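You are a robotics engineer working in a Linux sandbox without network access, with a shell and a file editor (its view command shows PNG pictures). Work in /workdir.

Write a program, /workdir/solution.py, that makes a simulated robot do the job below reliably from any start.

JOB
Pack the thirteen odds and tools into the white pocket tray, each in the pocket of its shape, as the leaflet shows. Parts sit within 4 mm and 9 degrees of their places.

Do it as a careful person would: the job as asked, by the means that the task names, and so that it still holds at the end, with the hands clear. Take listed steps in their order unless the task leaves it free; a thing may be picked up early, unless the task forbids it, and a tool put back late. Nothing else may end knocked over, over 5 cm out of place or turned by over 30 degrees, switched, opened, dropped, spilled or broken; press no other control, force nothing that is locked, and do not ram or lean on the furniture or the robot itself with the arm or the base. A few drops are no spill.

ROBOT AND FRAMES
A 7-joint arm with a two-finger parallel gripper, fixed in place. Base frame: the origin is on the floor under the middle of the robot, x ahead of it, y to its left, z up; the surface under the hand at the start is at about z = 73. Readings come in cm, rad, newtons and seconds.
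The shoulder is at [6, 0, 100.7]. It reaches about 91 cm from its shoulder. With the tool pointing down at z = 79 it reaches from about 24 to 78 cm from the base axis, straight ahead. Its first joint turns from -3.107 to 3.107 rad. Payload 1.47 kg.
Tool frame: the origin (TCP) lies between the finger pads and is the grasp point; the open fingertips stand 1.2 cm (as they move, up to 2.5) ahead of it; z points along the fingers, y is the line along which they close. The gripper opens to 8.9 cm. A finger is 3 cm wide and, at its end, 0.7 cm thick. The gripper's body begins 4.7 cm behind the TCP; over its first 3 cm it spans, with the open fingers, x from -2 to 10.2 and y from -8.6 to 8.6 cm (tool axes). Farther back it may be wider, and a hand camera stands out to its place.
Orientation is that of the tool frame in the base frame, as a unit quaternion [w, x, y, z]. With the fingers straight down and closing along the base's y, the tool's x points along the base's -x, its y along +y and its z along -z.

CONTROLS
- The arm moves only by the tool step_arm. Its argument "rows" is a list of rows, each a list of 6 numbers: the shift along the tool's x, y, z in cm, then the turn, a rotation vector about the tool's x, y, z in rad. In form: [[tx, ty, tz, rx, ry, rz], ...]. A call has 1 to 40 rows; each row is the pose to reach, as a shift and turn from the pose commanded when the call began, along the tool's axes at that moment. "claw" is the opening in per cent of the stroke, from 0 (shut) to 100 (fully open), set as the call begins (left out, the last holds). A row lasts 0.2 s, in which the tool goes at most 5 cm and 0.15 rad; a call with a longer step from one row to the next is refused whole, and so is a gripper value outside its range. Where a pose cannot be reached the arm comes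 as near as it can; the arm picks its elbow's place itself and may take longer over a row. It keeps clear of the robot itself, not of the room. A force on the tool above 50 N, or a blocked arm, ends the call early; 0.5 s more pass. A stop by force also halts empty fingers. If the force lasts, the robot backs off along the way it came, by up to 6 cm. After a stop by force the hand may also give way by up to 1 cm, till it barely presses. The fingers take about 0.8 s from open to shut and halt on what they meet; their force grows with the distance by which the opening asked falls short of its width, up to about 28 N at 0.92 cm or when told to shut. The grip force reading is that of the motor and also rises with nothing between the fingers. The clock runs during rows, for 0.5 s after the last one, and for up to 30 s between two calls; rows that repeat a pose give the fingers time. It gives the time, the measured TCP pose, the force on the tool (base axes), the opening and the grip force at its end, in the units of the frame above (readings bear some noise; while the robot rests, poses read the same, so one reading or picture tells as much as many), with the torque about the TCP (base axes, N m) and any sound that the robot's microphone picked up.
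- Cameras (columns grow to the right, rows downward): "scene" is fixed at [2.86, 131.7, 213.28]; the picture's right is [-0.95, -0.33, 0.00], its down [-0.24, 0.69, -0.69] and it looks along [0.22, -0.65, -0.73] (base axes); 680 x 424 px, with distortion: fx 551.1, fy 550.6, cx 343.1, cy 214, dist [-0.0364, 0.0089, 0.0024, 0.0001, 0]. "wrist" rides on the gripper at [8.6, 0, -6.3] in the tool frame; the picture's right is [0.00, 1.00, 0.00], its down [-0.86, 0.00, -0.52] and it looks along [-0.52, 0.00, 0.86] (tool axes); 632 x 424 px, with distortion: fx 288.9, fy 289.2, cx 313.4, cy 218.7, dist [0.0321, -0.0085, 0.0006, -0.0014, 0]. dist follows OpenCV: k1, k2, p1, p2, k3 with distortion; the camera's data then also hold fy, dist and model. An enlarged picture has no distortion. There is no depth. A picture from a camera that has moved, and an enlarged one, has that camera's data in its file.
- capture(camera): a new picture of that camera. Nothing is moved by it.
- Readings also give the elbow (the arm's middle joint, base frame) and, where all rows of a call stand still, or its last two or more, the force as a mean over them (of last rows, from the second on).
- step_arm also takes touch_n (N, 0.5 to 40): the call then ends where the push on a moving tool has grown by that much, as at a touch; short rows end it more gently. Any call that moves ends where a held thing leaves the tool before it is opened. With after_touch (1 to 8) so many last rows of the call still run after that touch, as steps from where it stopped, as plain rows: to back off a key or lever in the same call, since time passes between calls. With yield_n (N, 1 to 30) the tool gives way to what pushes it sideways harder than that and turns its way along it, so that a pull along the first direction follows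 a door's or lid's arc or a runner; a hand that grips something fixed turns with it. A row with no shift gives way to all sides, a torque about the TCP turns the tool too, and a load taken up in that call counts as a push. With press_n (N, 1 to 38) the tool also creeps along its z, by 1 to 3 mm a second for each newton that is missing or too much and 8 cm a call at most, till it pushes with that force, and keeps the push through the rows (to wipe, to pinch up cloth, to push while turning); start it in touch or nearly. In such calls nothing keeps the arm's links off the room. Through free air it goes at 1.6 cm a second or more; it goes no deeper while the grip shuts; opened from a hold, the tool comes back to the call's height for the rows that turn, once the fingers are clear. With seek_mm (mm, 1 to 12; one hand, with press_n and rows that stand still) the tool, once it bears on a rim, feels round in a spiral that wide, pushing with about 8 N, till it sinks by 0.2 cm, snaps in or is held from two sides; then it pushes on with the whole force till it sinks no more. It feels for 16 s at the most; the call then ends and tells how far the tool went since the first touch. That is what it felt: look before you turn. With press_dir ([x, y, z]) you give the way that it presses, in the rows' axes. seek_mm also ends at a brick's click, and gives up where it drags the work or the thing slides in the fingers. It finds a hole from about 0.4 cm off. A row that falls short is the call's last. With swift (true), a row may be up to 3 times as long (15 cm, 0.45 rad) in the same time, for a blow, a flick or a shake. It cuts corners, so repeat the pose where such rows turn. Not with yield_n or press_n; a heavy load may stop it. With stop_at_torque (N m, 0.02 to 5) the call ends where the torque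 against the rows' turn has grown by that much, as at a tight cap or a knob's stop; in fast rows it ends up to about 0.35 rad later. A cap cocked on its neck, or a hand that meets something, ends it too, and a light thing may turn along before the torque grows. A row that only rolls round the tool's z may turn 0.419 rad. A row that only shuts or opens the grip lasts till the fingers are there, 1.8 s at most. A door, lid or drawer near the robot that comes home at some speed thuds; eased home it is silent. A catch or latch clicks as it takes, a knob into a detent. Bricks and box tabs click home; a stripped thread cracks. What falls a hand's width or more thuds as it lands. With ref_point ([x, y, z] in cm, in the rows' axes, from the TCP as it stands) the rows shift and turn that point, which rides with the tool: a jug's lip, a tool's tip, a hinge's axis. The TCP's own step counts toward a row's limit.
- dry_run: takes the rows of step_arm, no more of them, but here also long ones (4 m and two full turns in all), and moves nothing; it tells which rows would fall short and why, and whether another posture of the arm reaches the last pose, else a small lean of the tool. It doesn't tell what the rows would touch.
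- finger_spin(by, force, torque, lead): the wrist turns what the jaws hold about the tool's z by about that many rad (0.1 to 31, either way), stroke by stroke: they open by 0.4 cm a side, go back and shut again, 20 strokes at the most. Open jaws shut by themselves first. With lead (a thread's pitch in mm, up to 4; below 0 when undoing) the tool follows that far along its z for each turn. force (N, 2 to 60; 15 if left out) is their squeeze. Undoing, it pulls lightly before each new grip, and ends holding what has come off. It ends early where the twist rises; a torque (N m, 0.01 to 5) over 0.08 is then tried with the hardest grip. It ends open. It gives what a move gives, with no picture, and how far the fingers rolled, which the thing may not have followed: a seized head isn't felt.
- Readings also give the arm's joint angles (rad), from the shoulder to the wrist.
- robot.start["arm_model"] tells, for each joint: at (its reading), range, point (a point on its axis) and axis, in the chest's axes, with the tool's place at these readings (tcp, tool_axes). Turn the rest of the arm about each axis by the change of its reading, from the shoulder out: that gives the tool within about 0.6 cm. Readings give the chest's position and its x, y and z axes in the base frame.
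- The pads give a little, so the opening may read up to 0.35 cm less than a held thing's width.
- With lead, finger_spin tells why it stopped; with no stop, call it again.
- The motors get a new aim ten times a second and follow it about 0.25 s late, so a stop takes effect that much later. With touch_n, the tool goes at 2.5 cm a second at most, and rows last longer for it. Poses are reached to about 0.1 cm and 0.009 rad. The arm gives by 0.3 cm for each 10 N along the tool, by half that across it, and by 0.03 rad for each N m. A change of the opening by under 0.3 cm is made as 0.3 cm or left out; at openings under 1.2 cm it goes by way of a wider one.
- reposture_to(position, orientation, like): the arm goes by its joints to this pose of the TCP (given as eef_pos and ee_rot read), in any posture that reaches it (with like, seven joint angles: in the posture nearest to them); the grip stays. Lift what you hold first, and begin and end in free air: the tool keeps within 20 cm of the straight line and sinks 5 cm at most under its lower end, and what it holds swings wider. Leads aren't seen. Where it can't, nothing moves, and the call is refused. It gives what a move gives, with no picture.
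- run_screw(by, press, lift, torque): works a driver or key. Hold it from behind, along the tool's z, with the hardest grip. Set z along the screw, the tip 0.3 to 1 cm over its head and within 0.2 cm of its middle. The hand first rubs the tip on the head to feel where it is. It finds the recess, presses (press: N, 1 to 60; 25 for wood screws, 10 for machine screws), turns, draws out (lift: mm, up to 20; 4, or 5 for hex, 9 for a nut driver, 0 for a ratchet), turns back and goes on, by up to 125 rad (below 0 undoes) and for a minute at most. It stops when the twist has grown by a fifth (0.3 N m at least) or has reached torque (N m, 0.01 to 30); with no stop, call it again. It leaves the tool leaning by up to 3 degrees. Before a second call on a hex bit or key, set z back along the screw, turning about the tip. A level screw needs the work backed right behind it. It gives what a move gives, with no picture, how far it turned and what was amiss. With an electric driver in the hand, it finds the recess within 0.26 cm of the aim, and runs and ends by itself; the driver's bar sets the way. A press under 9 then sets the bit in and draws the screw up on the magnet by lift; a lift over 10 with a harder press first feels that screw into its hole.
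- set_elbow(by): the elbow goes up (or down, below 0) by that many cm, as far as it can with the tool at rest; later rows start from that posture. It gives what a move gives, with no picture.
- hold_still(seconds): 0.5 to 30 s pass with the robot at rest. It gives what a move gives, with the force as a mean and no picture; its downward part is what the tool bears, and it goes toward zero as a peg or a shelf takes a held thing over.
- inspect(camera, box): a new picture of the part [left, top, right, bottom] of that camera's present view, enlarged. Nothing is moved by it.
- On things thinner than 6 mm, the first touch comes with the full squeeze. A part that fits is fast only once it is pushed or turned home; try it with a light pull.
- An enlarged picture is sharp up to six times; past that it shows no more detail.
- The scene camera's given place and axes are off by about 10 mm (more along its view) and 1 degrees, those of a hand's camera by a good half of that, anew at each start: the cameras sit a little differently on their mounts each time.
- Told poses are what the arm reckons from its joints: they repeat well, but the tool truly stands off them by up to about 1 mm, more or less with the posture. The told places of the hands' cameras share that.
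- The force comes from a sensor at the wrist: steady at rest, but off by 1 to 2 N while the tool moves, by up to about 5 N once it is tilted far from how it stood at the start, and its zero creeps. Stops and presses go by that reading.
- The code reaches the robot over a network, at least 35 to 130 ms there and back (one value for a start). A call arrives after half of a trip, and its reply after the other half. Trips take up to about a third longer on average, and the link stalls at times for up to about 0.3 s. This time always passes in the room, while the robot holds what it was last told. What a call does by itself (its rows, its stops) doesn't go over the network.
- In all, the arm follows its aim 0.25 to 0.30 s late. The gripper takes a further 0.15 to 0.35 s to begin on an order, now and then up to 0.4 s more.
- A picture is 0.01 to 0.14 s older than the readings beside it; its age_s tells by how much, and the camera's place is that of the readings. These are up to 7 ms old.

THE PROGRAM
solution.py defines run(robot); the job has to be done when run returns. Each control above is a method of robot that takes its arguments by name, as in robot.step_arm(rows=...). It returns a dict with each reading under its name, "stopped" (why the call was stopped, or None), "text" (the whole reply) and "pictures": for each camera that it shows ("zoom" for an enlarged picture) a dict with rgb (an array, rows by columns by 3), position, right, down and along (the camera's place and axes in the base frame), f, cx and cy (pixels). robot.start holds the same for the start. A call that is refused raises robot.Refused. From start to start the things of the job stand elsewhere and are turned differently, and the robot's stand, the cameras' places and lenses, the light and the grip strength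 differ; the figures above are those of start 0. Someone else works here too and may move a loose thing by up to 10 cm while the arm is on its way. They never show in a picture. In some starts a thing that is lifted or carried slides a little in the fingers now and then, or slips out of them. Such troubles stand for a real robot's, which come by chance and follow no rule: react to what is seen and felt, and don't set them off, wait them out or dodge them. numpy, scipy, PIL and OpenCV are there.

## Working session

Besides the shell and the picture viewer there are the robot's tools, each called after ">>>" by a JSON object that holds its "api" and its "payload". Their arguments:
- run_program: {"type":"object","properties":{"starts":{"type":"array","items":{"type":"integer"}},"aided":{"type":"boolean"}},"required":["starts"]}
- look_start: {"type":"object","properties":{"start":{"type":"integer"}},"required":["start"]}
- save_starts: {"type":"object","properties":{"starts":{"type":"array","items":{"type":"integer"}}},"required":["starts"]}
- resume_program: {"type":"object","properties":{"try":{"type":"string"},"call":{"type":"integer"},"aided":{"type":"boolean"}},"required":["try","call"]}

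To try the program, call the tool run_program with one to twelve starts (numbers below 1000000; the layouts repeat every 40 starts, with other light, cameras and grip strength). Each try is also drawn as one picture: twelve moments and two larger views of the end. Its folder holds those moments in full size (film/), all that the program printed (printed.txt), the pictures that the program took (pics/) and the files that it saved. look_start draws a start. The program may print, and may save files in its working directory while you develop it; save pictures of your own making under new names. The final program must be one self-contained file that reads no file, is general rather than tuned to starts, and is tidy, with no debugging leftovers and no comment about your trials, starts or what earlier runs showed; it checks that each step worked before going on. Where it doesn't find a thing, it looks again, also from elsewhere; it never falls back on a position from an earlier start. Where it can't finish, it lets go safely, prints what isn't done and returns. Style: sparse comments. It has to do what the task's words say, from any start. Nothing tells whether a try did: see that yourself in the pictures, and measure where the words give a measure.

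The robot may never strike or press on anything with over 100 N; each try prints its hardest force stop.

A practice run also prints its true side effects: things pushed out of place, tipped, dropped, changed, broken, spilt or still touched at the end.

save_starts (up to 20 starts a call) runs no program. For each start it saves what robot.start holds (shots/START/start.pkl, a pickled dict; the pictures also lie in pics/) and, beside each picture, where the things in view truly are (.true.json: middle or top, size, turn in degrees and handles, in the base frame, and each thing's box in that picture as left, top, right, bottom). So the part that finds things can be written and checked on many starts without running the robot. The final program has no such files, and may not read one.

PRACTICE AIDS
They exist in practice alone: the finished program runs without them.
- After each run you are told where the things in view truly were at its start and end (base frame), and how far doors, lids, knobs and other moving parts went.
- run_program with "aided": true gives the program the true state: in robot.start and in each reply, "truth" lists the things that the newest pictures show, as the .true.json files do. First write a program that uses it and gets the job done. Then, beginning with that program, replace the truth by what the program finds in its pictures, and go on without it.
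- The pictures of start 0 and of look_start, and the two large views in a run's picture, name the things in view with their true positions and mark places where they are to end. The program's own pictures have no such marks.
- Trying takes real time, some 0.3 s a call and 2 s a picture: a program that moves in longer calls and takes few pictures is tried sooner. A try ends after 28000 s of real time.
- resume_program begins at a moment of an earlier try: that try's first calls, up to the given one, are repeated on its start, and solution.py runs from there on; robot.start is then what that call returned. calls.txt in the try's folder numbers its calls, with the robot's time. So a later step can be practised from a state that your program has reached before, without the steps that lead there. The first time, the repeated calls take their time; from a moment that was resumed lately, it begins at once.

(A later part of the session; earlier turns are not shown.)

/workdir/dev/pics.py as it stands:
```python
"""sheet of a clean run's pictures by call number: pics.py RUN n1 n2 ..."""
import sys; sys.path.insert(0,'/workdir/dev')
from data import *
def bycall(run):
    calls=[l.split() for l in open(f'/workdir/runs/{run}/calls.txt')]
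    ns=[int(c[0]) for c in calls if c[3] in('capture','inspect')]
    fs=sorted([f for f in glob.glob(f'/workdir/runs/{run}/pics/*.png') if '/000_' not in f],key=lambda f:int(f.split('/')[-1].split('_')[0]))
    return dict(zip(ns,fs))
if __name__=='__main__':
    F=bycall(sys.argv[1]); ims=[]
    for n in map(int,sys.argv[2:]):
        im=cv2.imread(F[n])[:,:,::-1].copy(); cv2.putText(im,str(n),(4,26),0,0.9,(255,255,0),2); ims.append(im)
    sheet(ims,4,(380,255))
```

View /workdir/runs/046_start317/film.png

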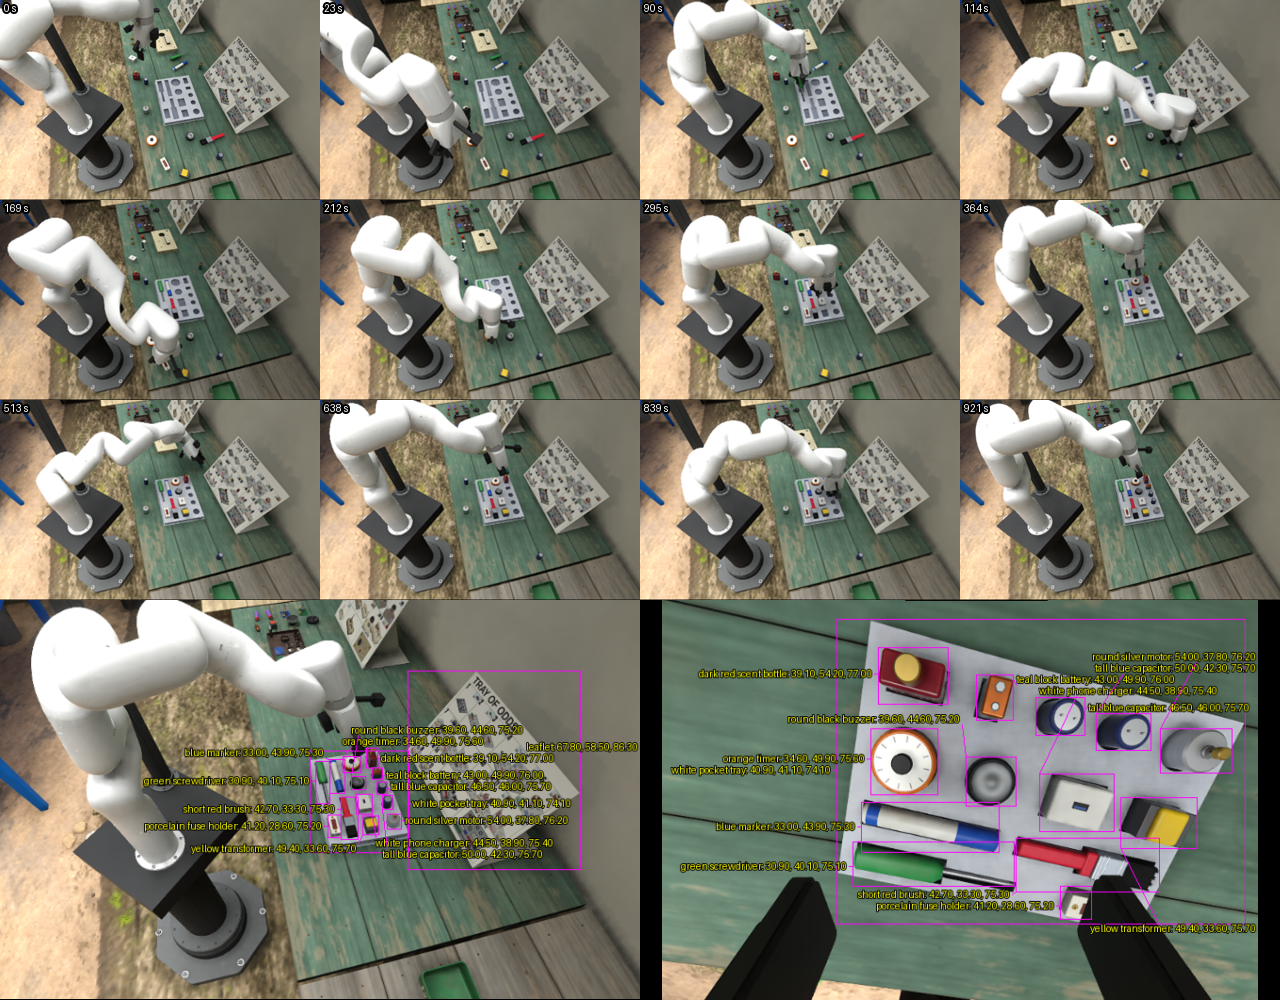

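```bash
cd /workdir && awk '$1>=241 && $1<=530 {printf "%s%s ", $1, ($4=="capture"?"C":($4=="inspect"?"I":($4=="set_elbow"?"E":($4=="dry_run"?"d":($4=="reposture_to"?"R":"s")))))} END{print ""}' runs/046_start317/calls.txt; sed -n 400,800p src/f_job.py
```

```text
241E 242d 243d 244s 245C 246s 247C 248s 249s 250s 251C 252d 253s 254d 255s 256C 257s 258C 259s 260s 261s 262s 263C 264d 265s 266C 267E 268d 269d 270s 271C 272I 273d 274d 275s 276C 277s 278C 279s 280s 281s 282C 283d 284s 285d 286s 287C 288d 289s 290C 291d 292s 293C 294d 295s 296C 297d 298s 299C 300d 301s 302C 303d 304s 305C 306d 307s 308C 309d 310s 311C 312d 313s 314C 315d 316s 317C 318s 319C 320d 321s 322C 323d 324s 325C 326d 327s 328C 329d 330s 331C 332d 333s 334C 335d 336s 337C 338s 339C 340d 341s 342C 343d 344s 345C 346s 347C 348d 349s 350C 351d 352s 353C 354d 355s 356C 357d 358s 359C 360s 361C 362s 363s 364s 365s 366E 367d 368s 369C 370s 371C 372s 373s 374s 375C 376d 377s 378d 379s 380C 381d 382s 383C 384d 385s 386C 387d 388s 389C 390d 391s 392C 393d 394s 395C 396d 397s 398C 399d 400s 401C 402d 403s 404C 405d 406s 407C 408d 409s 410C 411d 412s 413C 414d 415s 416C 417d 418s 419C 420d 421s 422C 423d 424s 425C 426d 427s 428C 429d 430s 431C 432d 433s 434C 435d 436s 437C 438d 439s 440C 441d 442s 443C 444d 445s 446C 447d 448s 449C 450d 451s 452C 453d 454s 455C 456d 457s 458C 459d 460s 461C 462d 463s 464C 465s 466C 467s 468s 469s 470s 471E 472d 473d 474s 475C 476s 477C 478s 479s 480s 481C 482d 483s 484d 485s 486C 487s 488d 489s 490C 491s 492s 493s 494s 495s 496E 497d 498d 499s 500C 501E 502d 503s 504C 505d 506d 507s 508C 509s 510C 511s 512s 513s 514C 515d 516s 517d 518s 519C 520s 521C 522s 523s 524s 525s 526E 527d 528d 529s 530C 
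        """Reads whether the screwdriver has rolled, unless that can't be put right; True if this is news."""
        before = item.roll
        item.roll = read_roll(view, item.T) if item.part is SCREWDRIVER and item.times_rolled < 8 else 0
        item.times_rolled += item.roll != 0
        return bool(item.roll) != bool(before)

    def drag(self, item, tipping):
        """Draws the part a little way, or tips it over, with the shut fingertips; False if there is no way to."""
        arm = self.arm
        for tool, way in self.scene.drags(item, arm.aim, tipping)[:6]:
            if self.travel(shifted(tool, 2 * UP), 0):
                trace('drag', item.name, way.round(1))
                arm.line(shifted(tool, -0.8 * UP), step=0.3, touch_n=3)
                arm.line(shifted(arm.aim, way), step=0.25, press_n=4, press_dir=(-arm.aim[2, :3]).tolist(), touch_n=15)
                arm.rise(7)
                item.T, item.roll = None, 0
                return True
        return False

    def take(self, item, move):
        """Goes down and grips; True if the fingers then hold the part."""
        arm = self.arm
        pick = move.pick(item.T)
        arm.line(shifted(pick, UP * (arm.aim - pick)[2, 3]), settle=0)
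        down = arm.line(pick, step=0.4, touch_n=5)
        if not down and (arm.tool - pick)[2, 3] < 0.5:
            down = arm.rise(0.15)
        trace('down', down, (arm.tool - pick)[:3, 3].round(2))
        if down:
            arm.grip(0)
            arm.slipped_at = None
            trace('gripped', arm.opening, move.width)
            least = min(move.width, np.ptp(item.part.body, axis=1) @ np.abs(move.hand[:3, 1]))
            if least - 0.55 < arm.opening < move.width + 0.4:
                move.width = min(move.width, arm.opening + 0.2)
                self.sight_grip(self.look(), item, move)
                return True
            arm.grip(move.opening)
        self.back_off(item)
        return False

    def sight_grip(self, view, item, move):
        """Notes how the part sits in the fingers, which have centred it and turned it into line."""
        part, pads = item.part, pad_frame(view.tool, move.width)
        T = view.tool @ inv(move.hand)
        off = apply(move.swung(item.T), part.middle) - apply(T, part.middle)
        T = shifted(T, off - pads[:3, 1] * (off @ pads[:3, 1]))
        turn, lean = np.abs(move.skew)
        spread = (0.08 + 0.3 * turn + lean, 0.03, 0.04 + lean, 0.004, 0.005 + 0.2 * lean, 0.005)
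        fit = fit_pose([view], part, T, spread, 0.2 + 0.3 * turn + lean, base=pads)
        trace('in hand', round(fit.support, 2), fit.seen, (fit.T - T)[:3, 3].round(2), turn_of(fit.T @ inv(T)).round(3))
        self.held, self.grip = item, inv(view.tool) @ (fit.T if fit.support > 0.4 else T)
        self.sway = np.linalg.norm(view.tool[:2, 2])

    def back_off(self, item):
        level = max(apply(item.T, item.part.points)[:, 2].max() + 1.5, self.scene.table + 8.5)
        self.arm.line(self.above(self.arm.aim, self.arm.opening, level), step=1.2)

    # ------------------------------------------------ setting it down

    def holds(self, move):
        return self.arm.opening > move.width - 0.7 and self.arm.slipped_at is None

    def sight_held(self, view):
        """Checks whether the part has sunk in the fingers, or swung round the pads."""
        part, T, pads = self.held.part, view.tool @ self.grip, pad_frame(view.tool, self.arm.opening)
        aside = 0.03 + 0.3 * (self.sway + np.linalg.norm(view.tool[:2, 2]))
        best = fit_pose([view], part, T, (0.03, 0.02, 0.02, 0.003, 0.005, 0.003), 0.1).support
        trace('held', round(best, 2))
        for drop, pitch in SLIDES:
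            if best > (0.42 if pitch else 0.75):
                break
            guess = pads @ pose((0, 0, -drop), (0, pitch, 0)) @ inv(pads) @ T
            spread = (aside + 0.2, 0.015, 0.4, 0.003, 0.12, 0.003) if pitch else (aside, 0.015, 0.4, 0.003, 0.015, 0.003)
            fit = fit_pose([view], part, guess, spread, 0.3, base=pads)
            sunk = (apply(T, part.middle) - apply(fit.T, part.middle))[2]
            if fit.support > best + 0.25 or fit.support > best + 0.1 and sunk > 0.12 and not pitch:
                best, self.grip = fit.support, inv(view.tool) @ fit.T
                trace('  slid', round(best, 2), (apply(inv(pads) @ fit.T, part.middle) - apply(inv(pads) @ T, part.middle)).round(2), turn_of(inv(pads) @ fit.T @ inv(T) @ pads).round(3))
        self.held.T = self.held.last = view.tool @ self.grip

    def deliver(self, item, move):
        """Carries the part over its target, lines it up by sight and lowers it; True if it went down all the way."""
        arm, scene = self.arm, self.scene
        floor = scene.table + TRAY_TOP if move.home else apply(move.target, item.part.points)[:, 2].min()
        nudges, gap = list(NUDGES), 2.0 if all(other.T is not None for other in scene.items) else 6.0
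        goal = scene.target(move) @ inv(self.grip)
        for _ in range(14):
            arrived = self.travel(self.above(goal, move.width, floor + gap))
            if not self.holds(move) or not nudges or arm.stopped:
                return False
            view = self.look()
            self.sight_held(view)
            tray = self.sight_tray([view])
            if move.home and not tray:
                if not self.regain_tray():
                    return False
                goal, gap = scene.target(move) @ inv(self.grip), 2.0
                continue
            target = tray.T @ move.target if move.home else move.target
            goal = target @ inv(self.grip)
            raised = scene.headroom(goal, move.width, move.home)
            if posture_cost(goal) + scene.place_cost(item, goal, move, 0.2) == np.inf:
                trace('no room', round(raised, 2))
                return False
            miss = np.linalg.norm(apply(target - item.T, item.part.points)[:, :2], axis=1).max()
            trace('line up', round(miss, 2), round(tray.support, 2) if tray else tray)
            if not arrived or miss > 0.3 or gap > 1:
                gap = 0.5 if miss < 1.5 else 2.0
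                continue
            end = shifted(goal, np.r_[(goal[:2, :2] @ nudges.pop(0)), raised])
            arm.line(self.above(end, move.width, floor + 0.4), settle=1)
            arm.line(end, step=0.14, touch_n=4)
            short = (arm.tool - end)[2, 3]
            trace('lowered', round(short, 2), bool(arm.stopped), 'to seat', round(raised, 2), (arm.tool - end)[:2, 3].round(2))
            item.T = item.last = arm.tool @ self.grip
            entered = item.part.depth - raised - short
            if not move.home or entered > (0.2 if short < 0.35 else 0.45 * item.part.depth):
                return self.holds(move)
        return False

    def set_down(self, item, move, origin):
        """Puts a part that can't be delivered back where it lay, or failing that straight down."""
        arm = self.arm
        if not self.deliver(item, Move(move.hand, move.width, move.skew, origin)) and self.holds(move):
            below = shifted(arm.aim, np.r_[(origin @ move.hand - arm.aim)[:2, 3], -99])
            goal = self.above(below, move.width, self.scene.table)
            self.travel(shifted(goal, 4 * UP))
            arm.line(shifted(arm.aim, UP * (goal - arm.aim)[2, 3]), step=0.3, touch_n=3)
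            item.T = item.last = arm.tool @ self.grip

    def accept(self, item, view):
        """Counts the part as packed if it lies in its pocket, the right way round."""
        scene = self.scene
        if scene.is_home(item):
            self.look_closely(item, view)
        item.packed = scene.is_home(item) and item.ends_read and (item.marks_read or not item.part.marks)
        if item.packed:
            item.T = item.last = scene.seat(item)
        return item.packed

    def seated(self, views, item):
        """Whether the pictures show the part home in its pocket; if not, notes where it is."""
        scene, part = self.scene, item.part
        seat, things = scene.seat(item), scene.things(item) + [(TRAY_BULK, scene.tray)]

        def rated(prior, spread, reach):
            fit = fit_pose(views, part, prior, spread, reach, things)
            middle, floor = apply(fit.T, part.middle), scene.table + TRAY_TOP
            best = max(judge(view, part, fit, masked(view, things, middle), floor).rating for view in views)
            return best, settle(part, fit.T)

        rating, T = rated(seat, SEATED, 0.25)
        trace('seated', item.name, round(rating, 2), (T - seat)[:3, 3].round(2))
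        for lift in (0, 0.5, 1) if rating < 0.5 else ():
            other = rated(shifted(seat, lift * part.depth * UP), ASKEW, 0.5)
            if other[0] > max(rating + 0.1, 0.48):
                rating, T = other
                trace('  askew', round(rating, 2), (T - seat)[:3, 3].round(2), turn_of(inv(seat) @ T).round(2))
        item.T = item.last = T
        if rating > 0.4:
            return self.accept(item, views[-1])
        item.T, item.packed = None, False
        return False

    def check(self, item):
        views = self.look_twice(self.look())
        if self.sight_tray(views) is False and self.regain_tray():
            views = self.look_twice(self.look())
        return self.seated(views, item)

    def leave_edge(self, item):
        """Takes a part that stood by the table's edge inward before it goes up, so that it can't fall to the floor."""
        arm, scene = self.arm, self.scene
        if scene.propped(item) or any(other.T is None for other in scene.items):
            return
        low = shifted(arm.aim, 1.2 * UP)
        way = scene.way_inward(item, low, self.load_points(arm.opening))
        if way is not None:
            trace('inward', item.name, way.round(1))
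            poses = straight(arm.aim, low, 1.2) + [low] + straight(low, shifted(low, way), 2)
            if arm.can_follow(poses):
                arm.follow(poses, settle=0)

    def carry(self, item, move):
        """Takes the part to its target, lets go, and sees what became of it."""
        arm, origin = self.arm, move.swung(item.T)
        self.leave_edge(item)
        delivered = self.holds(move) and self.deliver(item, move)
        if not delivered and self.holds(move):
            item.failed_picks.append(origin @ move.hand)
            self.set_down(item, move, origin)
        slipped = not self.holds(move)
        self.held = None
        if slipped:
            trace('slipped', item.name)
            item.T = item.last = (arm.tool if arm.slipped_at is None else arm.slipped_at) @ self.grip
        if slipped or origin[2, 2] < 0.9:
            item.doubt()
        item.marks_read &= item.part.kind != "drum"  # a round part may have turned between the pads
        item.blank_faces = [(item.T @ inv(origin))[:3, :3] @ normal for normal in item.blank_faces]
        arm.grip(move.width + 1.0)
        self.back_off(item)
        if move.home and (delivered or np.linalg.norm((item.T - self.scene.target(move))[:2, 3]) < 2):
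            self.check(item)
        elif slipped:
            item.T = None

    def pack(self, item):
        vain_hunts = 0
        for _ in range(14):
            if item.packed or vain_hunts == 2 or self.arm.clock > PATIENCE:
                return
            self.straighten()
            if item.T is None and not self.hunt(item):
                vain_hunts += 1
            elif move := self.close_in(item):
                if self.take(item, move):
                    self.carry(item, move)
                else:
                    item.failed_picks.append(move.pick(item.T))

    def inspect(self):
        """Looks over the packed tray once more."""
        self.straighten()
        for _ in range(2):
            views = []
            for aside in (-6, 6):
                self.travel(self.station_over(self.scene.tray, 18, aside), STROKE)
                views.append(self.look())
            if self.sight_tray(views) or not self.regain_tray():
                break
        for item in self.scene.items:
            if item.packed:
                self.seated(views, item)

    def let_go(self):
        """Sets down whatever the fingers hold, straight below them, and lifts the hand clear."""
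        arm, item = self.arm, self.held
        if item:
            goal = self.above(shifted(arm.aim, -99 * UP), arm.opening, self.scene.table)
            arm.line(goal, step=0.3, touch_n=3)
            arm.grip(min(arm.opening + 1.2, STROKE))
            item.T, item.last, self.held = None, arm.tool @ self.grip, None
        arm.line(self.above(arm.aim, arm.opening, self.scene.table + 12), step=1.2)

    def attempt(self, step, *items):
        """Runs a step; if it breaks off, says why and leaves the hand empty and clear."""
        try:
            return step(*items)
        except (self.robot.Refused, ArithmeticError, LookupError, TypeError, ValueError) as error:
            trace('BROKE', __import__('traceback').format_exc())
            print(f"Broke off: {step.__name__}", *(item.name for item in items), f"({error})")
            if self.scene.tray is not None:
                self.let_go()

    def run(self):
        items = self.scene.items
        if not (self.attempt(self.survey) or self.attempt(self.survey)):
            print("Not done: the tray can't be made out, so nothing is packed.")
            return
        for _ in range(3):
            for item in items:
                self.attempt(self.pack, item)
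            self.attempt(self.inspect)
            if all(item.packed for item in items) or self.arm.clock > PATIENCE:
                break
        if left := [item.name for item in items if not item.packed]:
            print("Not done:", ", ".join(left))


def run(robot):
    Job(robot).run()
```

```bash
cd /workdir && python dev/pics.py 046_start317 271 276 278 282 287 290 293 296 299 302 317 319 337 339 345 347 359 361 369 371 375 380 383 386 && cp /tmp/a.png /tmp/a1.png && python dev/pics.py 046_start317 389 392 395 398 410 425 440 455 461 464 466 475 477 481 486 490 500 504 508 510 514 519 521 && cp /tmp/a.png /tmp/a2.png; sed -n '267,290p;359,382p' runs/046_start317/calls.txt | tr '\n' ';'
```

```text
267 363.9 s set_elbow;268 364.1 s dry_run;269 364.2 s dry_run;270 368.4 s step_arm;271 368.5 s capture;272 369.1 s inspect;273 369.2 s dry_run;274 369.4 s dry_run;275 376.2 s step_arm;276 376.3 s capture;277 377.8 s step_arm;278 377.8 s capture;279 378.9 s step_arm;280 382.6 s step_arm;281 384.4 s step_arm;282 384.5 s capture;283 384.6 s dry_run;284 387.0 s step_arm;285 387.1 s dry_run;286 392.6 s step_arm;287 392.7 s capture;288 392.9 s dry_run;289 397.6 s step_arm;290 397.6 s capture;359 513.2 s capture;360 514.9 s step_arm;361 515.0 s capture;362 516.3 s step_arm;363 518.1 s step_arm;364 519.7 s step_arm;365 521.9 s step_arm;366 522.9 s set_elbow;367 523.0 s dry_run;368 524.2 s step_arm;369 524.3 s capture;370 525.8 s step_arm;371 525.9 s capture;372 526.8 s step_arm;373 530.4 s step_arm;374 532.5 s step_arm;375 532.5 s capture;376 532.7 s dry_run;377 534.9 s step_arm;378 535.1 s dry_run;379 540.7 s step_arm;380 540.8 s capture;381 541.1 s dry_run;382 545.7 s step_arm;
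```

View /tmp/a1.png

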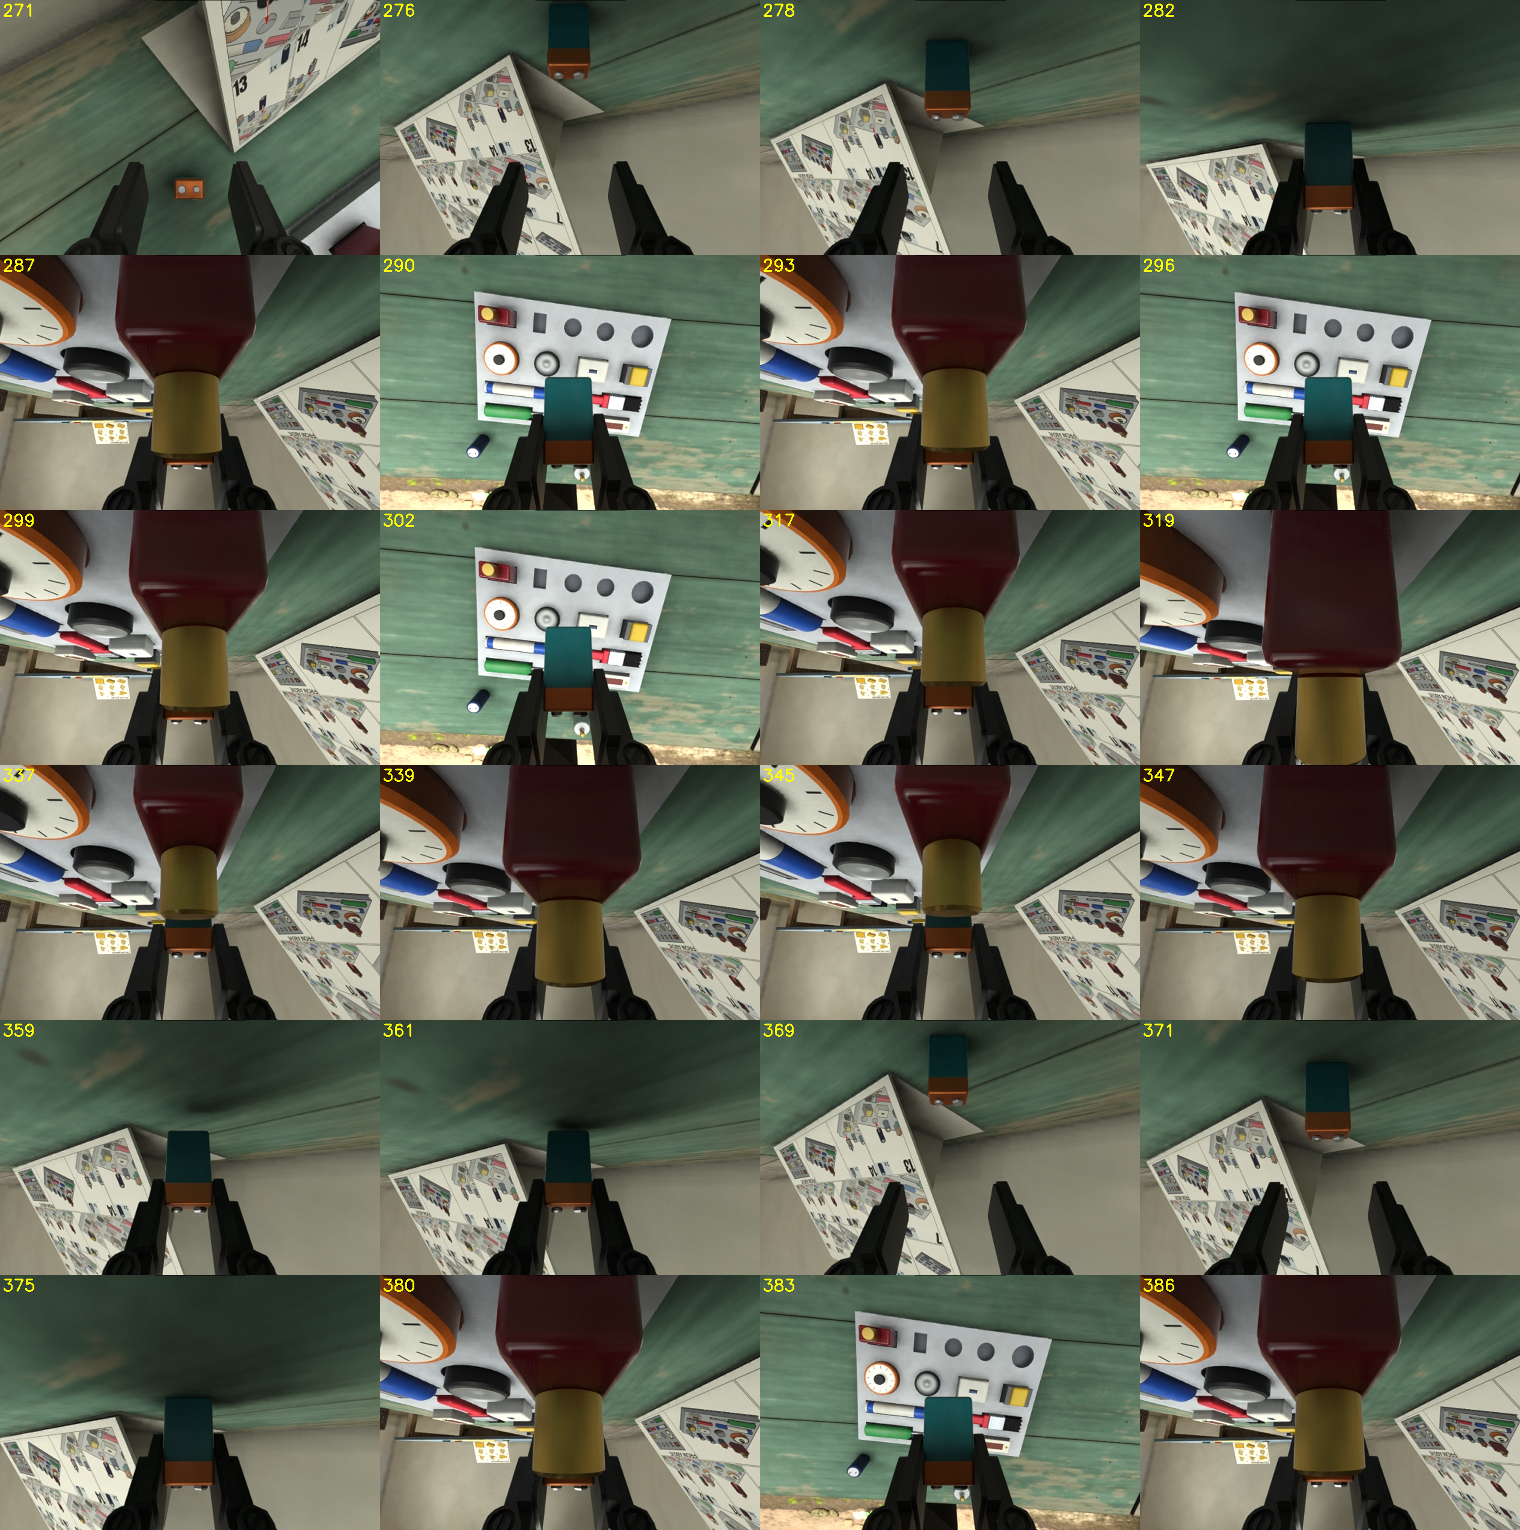

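View /tmp/a2.png

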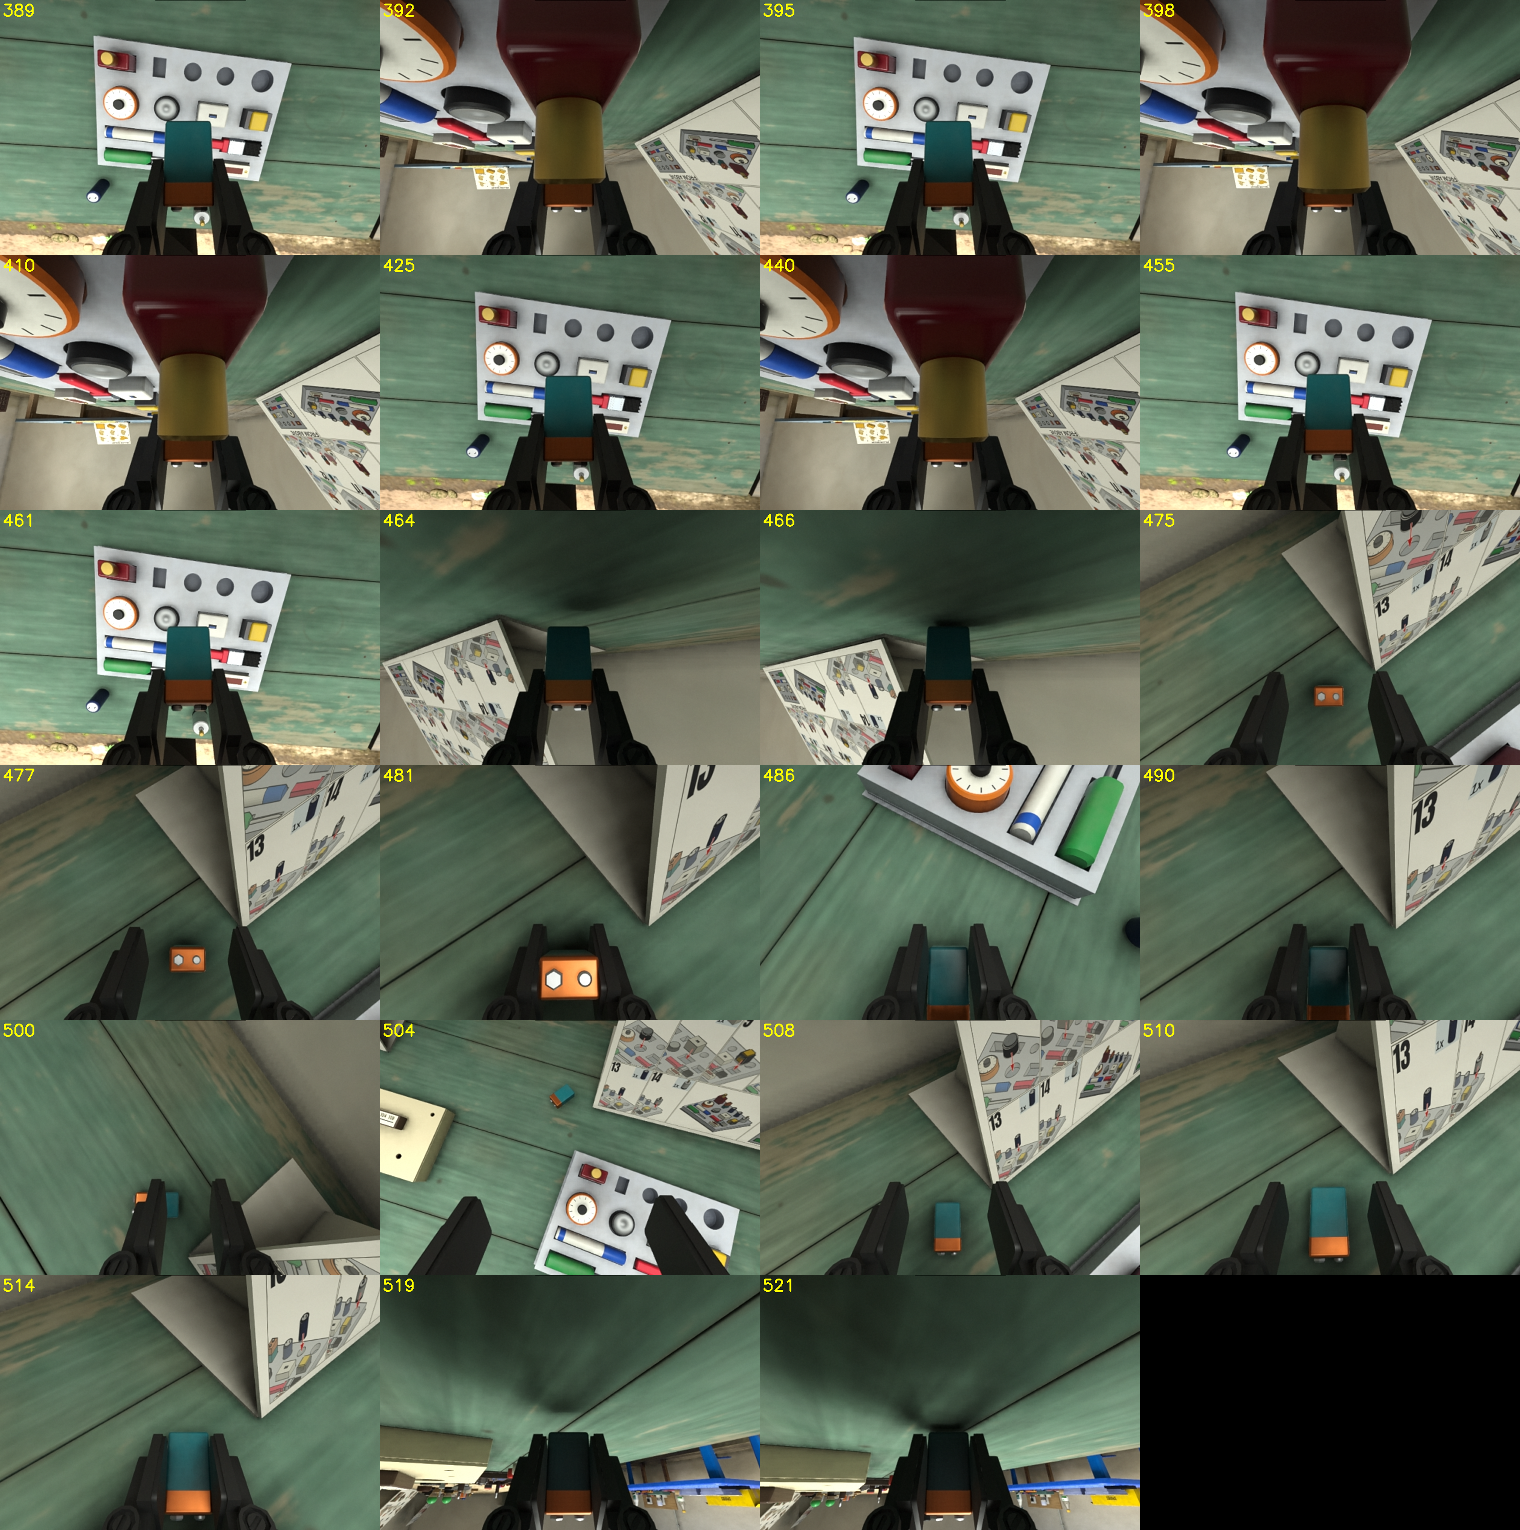

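```bash
cd /workdir && cat src/e_plan.py
```

```text
# ---------------------------------------------------------------- where things are, and how to take them

TILTS = (0, 0.25, 0.5, 0.78, 1.03, -0.25, -0.54, -0.79)
SKEWS = ((0, 0), (0, 0.22), (0, -0.22), (0.35, 0), (-0.35, 0), (0.7, 0), (-0.7, 0))
PAD_GAP = 0.2


@functools.lru_cache(None)
def hand_points(opening):
    """Points on the outside of the fingers, and with a margin those of the gripper, its camera and the wrist."""
    tip = tip_depth(opening)
    profile = ((0, 0), (0, 0.7), (1.3, 0), (1.3, 1.05), (2.5, 1.05), (3.6, 1.1),
               (4.4, 1.9), (5.3, 3.9), (6, 4.9), (7.5, 4.9))
    points = [(x, side * (opening / 2 + out), tip - back)
              for back, out in profile for x in (-1.5, -0.5, 0.5, 1.5) for side in (1, -1)]
    points += itertools.product((-2.7, 2.7), (-4.5, -2.2, 0, 2.2, 4.5), (-4.5, -6.5))
    points += itertools.product((4.5, 6.2, 8, 9.5, 11), (-1.8, 0, 1.8), (-5.2, -9))
    return np.vstack([points] + [ring(5.2, z, 14) for z in (-9, -11.5, -14, -17, -20, -23)])


def strain(tool):
    """The reach that is left at this pose, how far the last joint is turned, and where the joint before it can be."""
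    flange = tool[:3, 3] - 24.7 * tool[:3, 2]
    back = SHOULDER - flange
    local = back @ tool[:3, :3]
    span = np.hypot(np.hypot(*local[:2]) - 7.6, local[2])
    elbow = (0.55 * back + UP * np.sqrt(max(0, 32.4 ** 2 - span ** 2 / 4))) @ tool[:3, :3]
    return 64.9 - span, abs(heading(-elbow)), flange + np.outer((7.6, -7.6), tool[:3, :2] @ unit(elbow[:2]))


def posture_cost(tool):
    spare, twist, _ = strain(tool)
    spare = min(spare, strain(shifted(tool, 8 * UP))[0])
    camera = np.hypot(*(apply(tool, (10, 0, -7)) - SHOULDER)[:2])
    if spare < 0.6 or twist > 2.9:
        return np.inf
    return 0.5 * max(0, 4 - spare) + 3 * max(0, twist - 2.4) + 0.4 * max(0, 18 - camera)


def closing_axes(part, up, tight):
    """Nearly level directions in the part's frame across which it can be gripped, each with its width."""
    size = np.r_[(part.body[:, 1] - part.body[:, 0])[:2], part.high[2] - part.low[2]]
    if part.kind == "block":
        axes = [(np.eye(3)[k], size[k]) for k in range(part.turns == 1, 3) if abs(up[k]) < 0.45]
    elif part.kind == "drum" and abs(up[2]) > 0.9:
        axes = [(axis, size[1]) for axis in ring(1, 0, 24)[:12:1 + tight]]
    else:
        side = unit(np.cross(part.axis, up))
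        axes = [(apply(pose(turn=lean * part.axis), side), size[1]) for lean in (0, 0.22, -0.22)[:1 + 2 * part.turns]]
        axes += [(UP, size[2])] * bool(tight and abs(up[2]) < 0.45)
    return [(sign * axis, width) for axis, width in axes for sign in (1, -1)]


def seat_fingers(part, axes, width, floors, aside):
    """Where the fingers cover most of the part while their tips stay above both floors.

    axes: the tool's, in the part's frame. floors: up direction, least height, and the cost of going lower.
    aside: how far off the middle they have to be. Returns the tool's pose in the part's frame and what the hold costs.
    """
    middle, size = part.body.mean(1), part.body[:, 1] - part.body[:, 0]
    by_ends = abs(axes[2, 1]) > 0.7
    middle[2] = part.middle[2] if by_ends else middle[2]
    size = size * (np.abs(axes[:, 1]) < 0.5 if part.kind == "block" or by_ends else part.axis)
    face = ((np.arange(60)[:, None] + 0.5) * (0.819173, 0.671044, 0.549700) % 1 - 0.5) * size @ axes[:, ::2]
    tips = np.dstack(np.meshgrid(aside or np.arange(-2, 2.1, 0.25), np.arange(-2.5, 2.5, 0.08))).reshape(-1, 2)
    cover = (np.clip((1.5 - np.abs(face[:, 0] - tips[:, :1])) / 0.3, 0, 1)
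             * np.clip((tips[:, 1:] - face[:, 1]) / 0.4, 0, 1) * (tips[:, 1:] - face[:, 1] < 3.3))
    share = cover.mean(1)
    off_centre = np.linalg.norm(cover @ face, axis=1) / (cover.sum(1) + 1e-9)
    cost = np.where(share > 0.13, 1 - np.sqrt(share), np.inf) + 0.1 * off_centre + 0.03 * np.abs(tips[:, 0])
    places = middle + tips @ axes[:, ::2].T
    for up, least, price in floors:
        lowest = places @ up - 1.5 * abs(axes[:, 0] @ up) - (width / 2 + 0.7) * abs(axes[:, 1] @ up)
        cost += price * np.maximum(0, least - lowest)
    best = cost.argmin()
    return frame(*axes.T, places[best] - axes[:, 2] * tip_depth(width)), 4 * cost[best]


class Item:
    """One part of the job. T is its pose, None while it is lost; once it is known for sure, its outline will do.

    last: where it first stood, or where the hand last had it.
    """

    def __init__(self, name, part, x, y, turn):
        self.name, self.part = name, part
        self.seat = pose((x, y, TRAY_TOP - part.depth), (0, 0, turn))
        self.T = self.last = None
        self.packed = self.marks_read = self.sure = False
        self.ends_read = True
        self.roll = self.times_rolled = 0
        self.false_leads, self.failed_picks, self.blank_faces = [], [], []

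    def put(self, T, sure):
        if self.T is None:
            self.blank_faces = []
        if self.T is None or np.linalg.norm((T - self.T)[:3, 3]) > 1 or angle_between(T, self.T) > 0.3:
            self.marks_read = False
        self.T, self.sure = settle(self.part, T), sure
        if sure and self.last is None:
            self.last = self.T

    def update(self, T, sure):
        """Takes up a new sighting. While the part hasn't moved, it keeps its own among the poses that look alike."""
        if angle_between(T, self.T) > 0.2:
            twins, count = self.part.twins(T) if self.part.inlay else [T], self.part.turns or 72
            same = min((P @ pose(turn=(0, 0, 2 * PI * k / count)) for P in twins for k in range(count)),
                       key=lambda P: angle_between(P, self.T))
            if np.linalg.norm((same - self.T)[:3, 3]) < 0.5 and angle_between(same, self.T) < 0.2:
                T = same
        tumbled = min(T[2, :3] @ self.T[2, :3], T[:3, 2] @ self.T[:3, 2]) < 0.7
        self.put(T, sure)
        if tumbled:
            self.doubt()

    def doubt(self):
        """Forgets what only a close look can tell, as after a fall."""
        self.packed = self.marks_read = self.sure = False
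        self.ends_read = self.part.inlay is None

    def lose(self):
        self.false_leads.append(apply(self.T, self.part.middle))
        self.T = None

    def times_misled(self, T):
        return sum(np.linalg.norm(apply(T, self.part.middle) - lead) < 2 for lead in self.false_leads)

    def remoteness(self, T):
        """How much less a lead is worth for being far from where the part last was."""
        return 0 if self.last is None else np.clip(0.008 * (np.linalg.norm((T - self.last)[:2, 3]) - 12), 0, 0.25)

    def seats(self):
        count = self.part.repeats if self.marks_read else self.part.turns or 24
        return [self.seat @ pose(turn=(0, 0, 2 * PI * k / count)) for k in range(count)]


class Move:
    """A way to take a part and set it down. hand: the tool in the part's frame; target: in the tray's if home.

    skew: how far the hand comes in turned and leaning against the part's sides, where it can't come in square.
    """

    def __init__(self, hand, width, skew, target=None, home=False):
        self.hand, self.width, self.skew, self.target, self.home = hand, width, skew, target, home
        self.span = width / np.cos(skew[0]) + 3 * abs(np.tan(skew[0])) + 1.5 * abs(skew[1])
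        self.opening = self.span + 1.0

    def swung(self, T, share=1.0):
        """The part's pose once the closing fingers have turned it into line with them."""
        tool = T @ self.hand
        pivot = apply(tool, (0, 0, tip_depth(self.width)))
        turn = self.skew[0] * UP + self.skew[1] * np.cross(tool[:3, 1], UP)
        return pose(pivot + 0.6 * abs(self.skew[1]) * UP, turn * share) @ shifted(T, -pivot)

    def pick(self, T):
        return self.swung(T) @ self.hand


class Scene:
    def __init__(self):
        self.items = [Item(*step) for step in STEPS]
        self.tray = self.leaflet = self.aerial = None
        self.clutter = self.room = np.zeros(PLAN.shape[:2], np.uint8)

    @property
    def table(self):
        return self.tray[2, 3]

    def move_tray(self, T):
        for item in self.items:
            if item.packed:
                item.T = T @ inv(self.tray) @ item.T
        self.tray = T

    def load(self):
        return [(item.part, inv(self.tray) @ item.T) for item in self.items if item.packed]

    def target(self, move):
        return self.tray @ move.target if move.home else move.target

    def seat(self, item):
        return min((self.tray @ seat for seat in item.seats()), key=lambda T: angle_between(T, item.T))

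    def is_home(self, item):
        part, T, seat = item.part, item.T, self.seat(item)
        off = apply(T, part.middle) - apply(seat, part.middle)
        lift = off[2] + np.abs(T[2, :2]) @ part.high[:2]
        return np.hypot(*off[:2]) < 0.35 and lift < 0.65 * part.depth and angle_between(T, seat) < 0.15

    def map_table(self, views):
        """Notes the room among the parts, and what else lies about on the table."""
        self.clutter, self.room = find_clutter(views, self.tray), np.zeros(PLAN.shape[:2], np.uint8)
        outlines = [footprint(shape, T) for shape, T in self.things() if isinstance(shape, Part)]
        outlines.append(footprint(TRAY_BULK, self.tray))
        cv2.fillConvexPoly(self.room, cv2.convexHull(np.vstack(outlines)), 1)
        for outline in outlines:
            cv2.fillConvexPoly(self.clutter, outline, 0)
            cv2.polylines(self.clutter, [outline], True, 0, 11)
        self.clutter = cv2.dilate(self.clutter, np.ones((5, 5), np.uint8))

    def things(self, but=None):
        things = [(item.part, item.T) for item in self.items if item is not but]
        things += [(LEAFLET, self.leaflet), (AERIAL_BULK, self.aerial)]
        return [(shape, T) for shape, T in things if T is not None]

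    def over_tray(self, point, margin=0.0):
        return (np.abs(apply(inv(self.tray), point)[:2]) < np.array([15, 10.5]) + margin).all()

    def near_tray(self, item):
        """Whether the part may be resting on the tray."""
        return TRAY_BULK.distance(apply(inv(self.tray) @ item.T, item.part.points) * (1, 1, 0)).min() < 0.1

    def propped(self, item):
        return self.near_tray(item) or touches(item.part, item.T, self.things(item), 0.4)

    def clearance(self, points, but=None, table=True):
        """The least distance, up to 3, from these points to anything; they may come near the table and the tray's top."""
        local = apply(inv(self.tray), points)
        over, beside = local[:, 2] - TRAY_TOP, (np.abs(local[:, :2]) - TRAY_BULK.high[:2]).max(1)
        least = min(3.0, local[:, 2].min() + 0.8 if table else 3.0, np.maximum(beside, over + 0.8 * (over > 0.03)).min())
        for shape, T in self.things(but):
            local = apply(inv(T), points)
            local = local[((local > shape.low - 3) & (local < shape.high + 3)).all(1)]
            if len(local):
                least = min(least, shape.distance(local).min() - 0.5 * (not isinstance(shape, Part)))
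        return least

    def headroom(self, tool, width, home):
        """How far above this pose the tool must stay for the fingertips to keep off the tray or the table."""
        tips = apply(tool, hand_points(round(width, 1)))[:, 2].min()
        return max(-0.1, self.table + TRAY_TOP * home + 0.1 - tips)

    def room_cost(self, tool, opening, but=None):
        wrist = np.vstack([ring(5, -3, 8), -6 * UP])
        points = np.vstack([apply(tool, hand_points(round(opening, 1))), *(wrist + joint for joint in strain(tool)[2])])
        gap = self.clearance(points, but)
        return np.inf if gap < 0.2 else 3 * max(0, 0.9 - gap) + 1.5 * self.cluttered(points)

    def cluttered(self, points):
        column, row = plan_cell(points[points[:, 2] < self.table + 7.7]).T
        return self.clutter[row, column].any()

    def way_inward(self, item, tool, points):
        """The free level shift that takes the held part farthest from the table's edge; None if none is worth it."""
        def margin(way):
            return min(11, distances[tuple(plan_cell(body + way).T[::-1])].min())

        distances = cv2.distanceTransform(1 - self.clutter, cv2.DIST_L2, 5) / 2
        body, load = apply(item.T, item.part.surface[0]), apply(tool, points)
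        best = margin(0) + 2, None
        for direction in ring(1, 0, 16):
            for length in range(1, 10):
                way = length * direction
                if (margin(way) < margin(way - direction) or self.cluttered(load + way) > self.cluttered(load)
                        or self.clearance(load + way, item, False) < 1.2 or posture_cost(shifted(tool, way)) == np.inf
                        or not self.room[tuple(plan_cell(body.mean(0) + way)[::-1])]):
                    break
                best = max(best, (margin(way) - 0.2 * length, way), key=lambda option: option[0])
        return best[1] if 0 < margin(0) < 7 else None

    def free_spots(self, item):
        """Places near the arm where the part can be set down on the bare table."""
        radius = np.linalg.norm(PLAN - SHOULDER[:2], axis=2)
        taken = np.uint8((self.clutter > 0) | (self.room == 0))
        for shape, T in self.things(item) + [(TRAY_BULK, self.tray)]:
            cv2.fillConvexPoly(taken, footprint(shape, T), 1)
        free = cv2.distanceTransform(1 - taken, cv2.DIST_L2, 5) / 2
        worth = (np.minimum(free, item.part.radius + 6) - 0.03 * np.linalg.norm(PLAN - item.T[:2, 3], axis=2)
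                 - 0.4 * np.maximum(0, np.abs(radius - 47) - 12) - 99 * (free < 3.5))
        spots = []
        for _ in range(5):
            spots.append(PLAN[np.unravel_index(worth.argmax(), worth.shape)])
            worth[np.linalg.norm(PLAN - spots[-1], axis=2) < 7] = -999
        return [np.r_[spot, self.table] for spot in spots]

    def moves_home(self, item, present):
        seats = [(0.0, self.tray @ seat) for seat in item.seats() if item.T[2, 2] > 0.7 and not item.roll]
        return self.moves(item, item.T, seats, True, present)

    def moves_aside(self, item, present):
        """Moves to the table that leave the part better placed: upright, or else a step nearer to that."""
        part, up = item.part, item.T[2, :3]
        spots = list(enumerate(self.free_spots(item)))
        ahead = heading((self.tray @ item.seat)[:3, 0])
        standing, headlong = ([(0.4 * k + 0.6 * abs(yaw), part.resting(turn_of(pose(turn=(0, 0, ahead + yaw)) @ T), spot))
                               for k, spot in spots for yaw in np.arange(-5, 7) * PI / 6]
                              for T in (np.eye(4), pose(turn=(PI, 0, 0))))
        sides = [unit(up * (1, 1, 0))] if part.kind == "drum" and abs(up[2]) < 0.9 else ring(1, 0, 4)
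        lying = [(0.4 * k, part.resting(turn_of(pose(turn=UP * (heading(spot - SHOULDER) + yaw))
                                                @ inv(frame(-UP, np.cross(UP, side), side, 0))), spot))
                 for k, spot in spots for yaw in (-1.57, -1.05, 1.05, 1.57) for side in sides
                 if up[2] < 0.7 and part.turns != 1]
        useful = {}
        for tight in (False, True):
            yield from self.moves(item, item.T, standing[::1 + 2 * tight], False, present, tight)
            for move in self.moves(item, item.T, lying, False, present, tight):
                if id(move.target) not in useful:
                    useful[id(move.target)] = any(self.moves(item, move.target, standing, False, present))
                if useful[id(move.target)]:
                    yield move
        if up[2] < -0.7:
            yield from self.moves(item, item.T, headlong[::3], False, present, True)

    def moves(self, item, T, targets, home, present, tight=False):
        """Ways to bring the part from the pose T to one of the targets, given as (cost, pose); cheapest first.

        tight: also by poorer holds, which keep the fingers off what is near the part.
        """
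        part, up, middle = item.part, T[2, :3], apply(T, item.part.middle)
        floors = [self.table] * (not self.over_tray(middle)) + [self.table + TRAY_TOP] * int(self.over_tray(middle, 4))
        floors += [floors[-1] + 0.8, floors[-1] + 1.6] * tight
        skews = [(turn, lean) for turn, lean in SKEWS
                 if (not turn or part.turns == 1) and (not lean or part.kind == "block")]
        drop_price = 50 if not home else 1.5 if part is MARKER else 0.8  # the marker rolls if it falls far
        options, holds = [], {}
        for (axis, width), tilt, floor, aside in itertools.product(closing_axes(part, up, tight), TILTS, floors,
                                                                   (0, 0.9, -0.9, 1.8, -1.8)[:1 + 4 * tight]):
            down = unit(axis * (axis @ up) - up)
            z = down * np.cos(tilt) + np.cross(axis, down) * np.sin(tilt)
            axes = np.column_stack([np.cross(axis, z), axis, z])
            for extra, target in targets:
                end_up = target[2, :3]
                end_tilt, end_lean = np.arctan2(axes[:, 0] @ end_up, -z @ end_up), abs(axis @ end_up)
                if end_lean > (0.3 if part.kind == "rod" and not home else 0.05) or not -0.85 < end_tilt < 1.1:
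                    continue
                key = (floor, aside, *axes.round(3).ravel(), *end_up.round(3))
                if key not in holds:
                    end_floor = self.table + TRAY_TOP * home + PAD_GAP - target[2, 3]
                    hand, cost = seat_fingers(part, axes, width, [(up, floor + 0.3 - T[2, 3], 50),
                                                                  (end_up, end_floor, drop_price)], aside)
                    holds[key] = hand, [(cost + np.abs(skew) @ (6, 24) + posture_cost(pick)
                                         + 0.2 * angle_between(present, pick)
                                         + 3 * sum(alike(pick, failed) for failed in item.failed_picks) ** 2, skew)
                                        for skew in skews for pick in [Move(hand, width, skew).pick(T)]]
                hand, picks = holds[key]
                if min(picks)[0] < 30:
                    place = target @ hand
                    cost = (extra + posture_cost(place) + 0.1 * width + 0.1 * angle_between(T @ hand, place)
                            + 16 * end_lean + sum(abs(t) * (2.5 if t < 0 else 1.5) for t in (tilt, end_tilt)))
                    options += [(cost + more, Move(hand, width, skew, target, home)) for more, skew in picks
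                                if cost + more < 30]
        options.sort(key=lambda option: option[0])
        ready, picks = [], {}
        for cost, move in options + [(np.inf, None)]:
            while ready and ready[0][0] <= cost:
                yield ready.pop(0)[1]
            if move is None:
                return
            key = id(move.hand), move.skew
            if key not in picks:
                picks[key] = self.pick_cost(item, T, move)
            more, move.opening = picks[key]
            if more < np.inf:
                more += self.place_cost(item, move.target @ move.hand, move, 0.35)
            if more < np.inf and (home or self.clearance(apply(move.target, part.surface[0]), item) > 0.7):
                move.cost = cost + more
                move.target = inv(self.tray) @ move.target if home else move.target
                ready = sorted(ready + [(cost + more, move)], key=lambda option: option[0])

    def place_cost(self, item, tool, move, least):
        """What letting go at this pose costs; by then the part has to be at least so deep in its pocket."""
        raised = self.headroom(tool, move.width, move.home)
        if move.home and item.part.depth - raised < least:
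            return np.inf
        return self.room_cost(shifted(tool, raised * UP), move.width + 1.0, item)

    def pick_cost(self, item, T, move):
        """What closing in on the part costs, and how wide to open for it."""
        if any(move.skew) and min(self.clearance(apply(move.swung(T, share), item.part.surface[0]), item)
                                  for share in (0.5, 1)) < 0.4:
            return np.inf, STROKE
        plays = np.array([0.7] if move.skew[1] else [2.4, 1.6, 1.0])
        return min((self.room_cost(move.pick(T), opening, None if T is item.T else item) + 0.4 * k, opening)
                   for k, opening in enumerate(np.minimum(move.span + plays, STROKE)))

    def drags(self, item, present, tipping):
        """Ways to draw the part into the open by its top, or to tip it by its edge: the tool's pose and the stroke."""
        points = apply(item.T, item.part.surface[0])
        height = points[:, 2].max()
        top, sides = points[points[:, 2] > height - 0.3], points[points[:, 2] > points[:, 2].min() + 0.6]
        top = np.r_[top[np.linalg.norm(top - top.mean(0), axis=1).argmin(), :2], height + tip_depth(0)]
        ways, leads, turns = ring(3.5, 0, 16), (0, 0.5), np.arange(4) * PI / 2
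        if tipping:
            across = unit(np.cross(UP, item.T[:3, 0]))
            top += across * ((apply(item.T, item.part.middle) - top) @ across)
            ways = [2.1 * side * across for side in (1, -1) if side * item.roll >= 0 or item.roll > 1]
            ways = [way for way in ways if self.clearance(sides + way, item, False) > 0.3]
            leads, turns = [0.9 if not item.roll else 0.65 if item.roll > 1 else 0.4], turns[1::2]
        options = []
        for way in ways:
            gain = sum(self.clearance(sides + share * way, item, False) for share in (0.3, 0.6, 1))
            gain += 2 * self.room[tuple(plan_cell(top + 2 * way)[::-1])]
            for turn, lead, tilt in itertools.product(turns, leads, (0, 0.4)):
                outward = np.cross(unit((top - SHOULDER) * (1, 1, 0)), UP)
                tool = (pose(top + lead * unit(way), tilt * outward) @ pose(turn=(0, 0, heading(way) + turn))
                        @ pose(turn=(PI, 0, 0)))
                cost = sum(posture_cost(T) + self.room_cost(T, 0, item) for T in (tool, shifted(tool, way)))
                if cost < np.inf:
                    cost += abs(np.sin(turn)) + 8 * tilt + 0.2 * angle_between(present, tool)
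                    options.append((cost - gain, tool, way))
        return [option[1:] for option in sorted(options, key=lambda option: option[0])]
```

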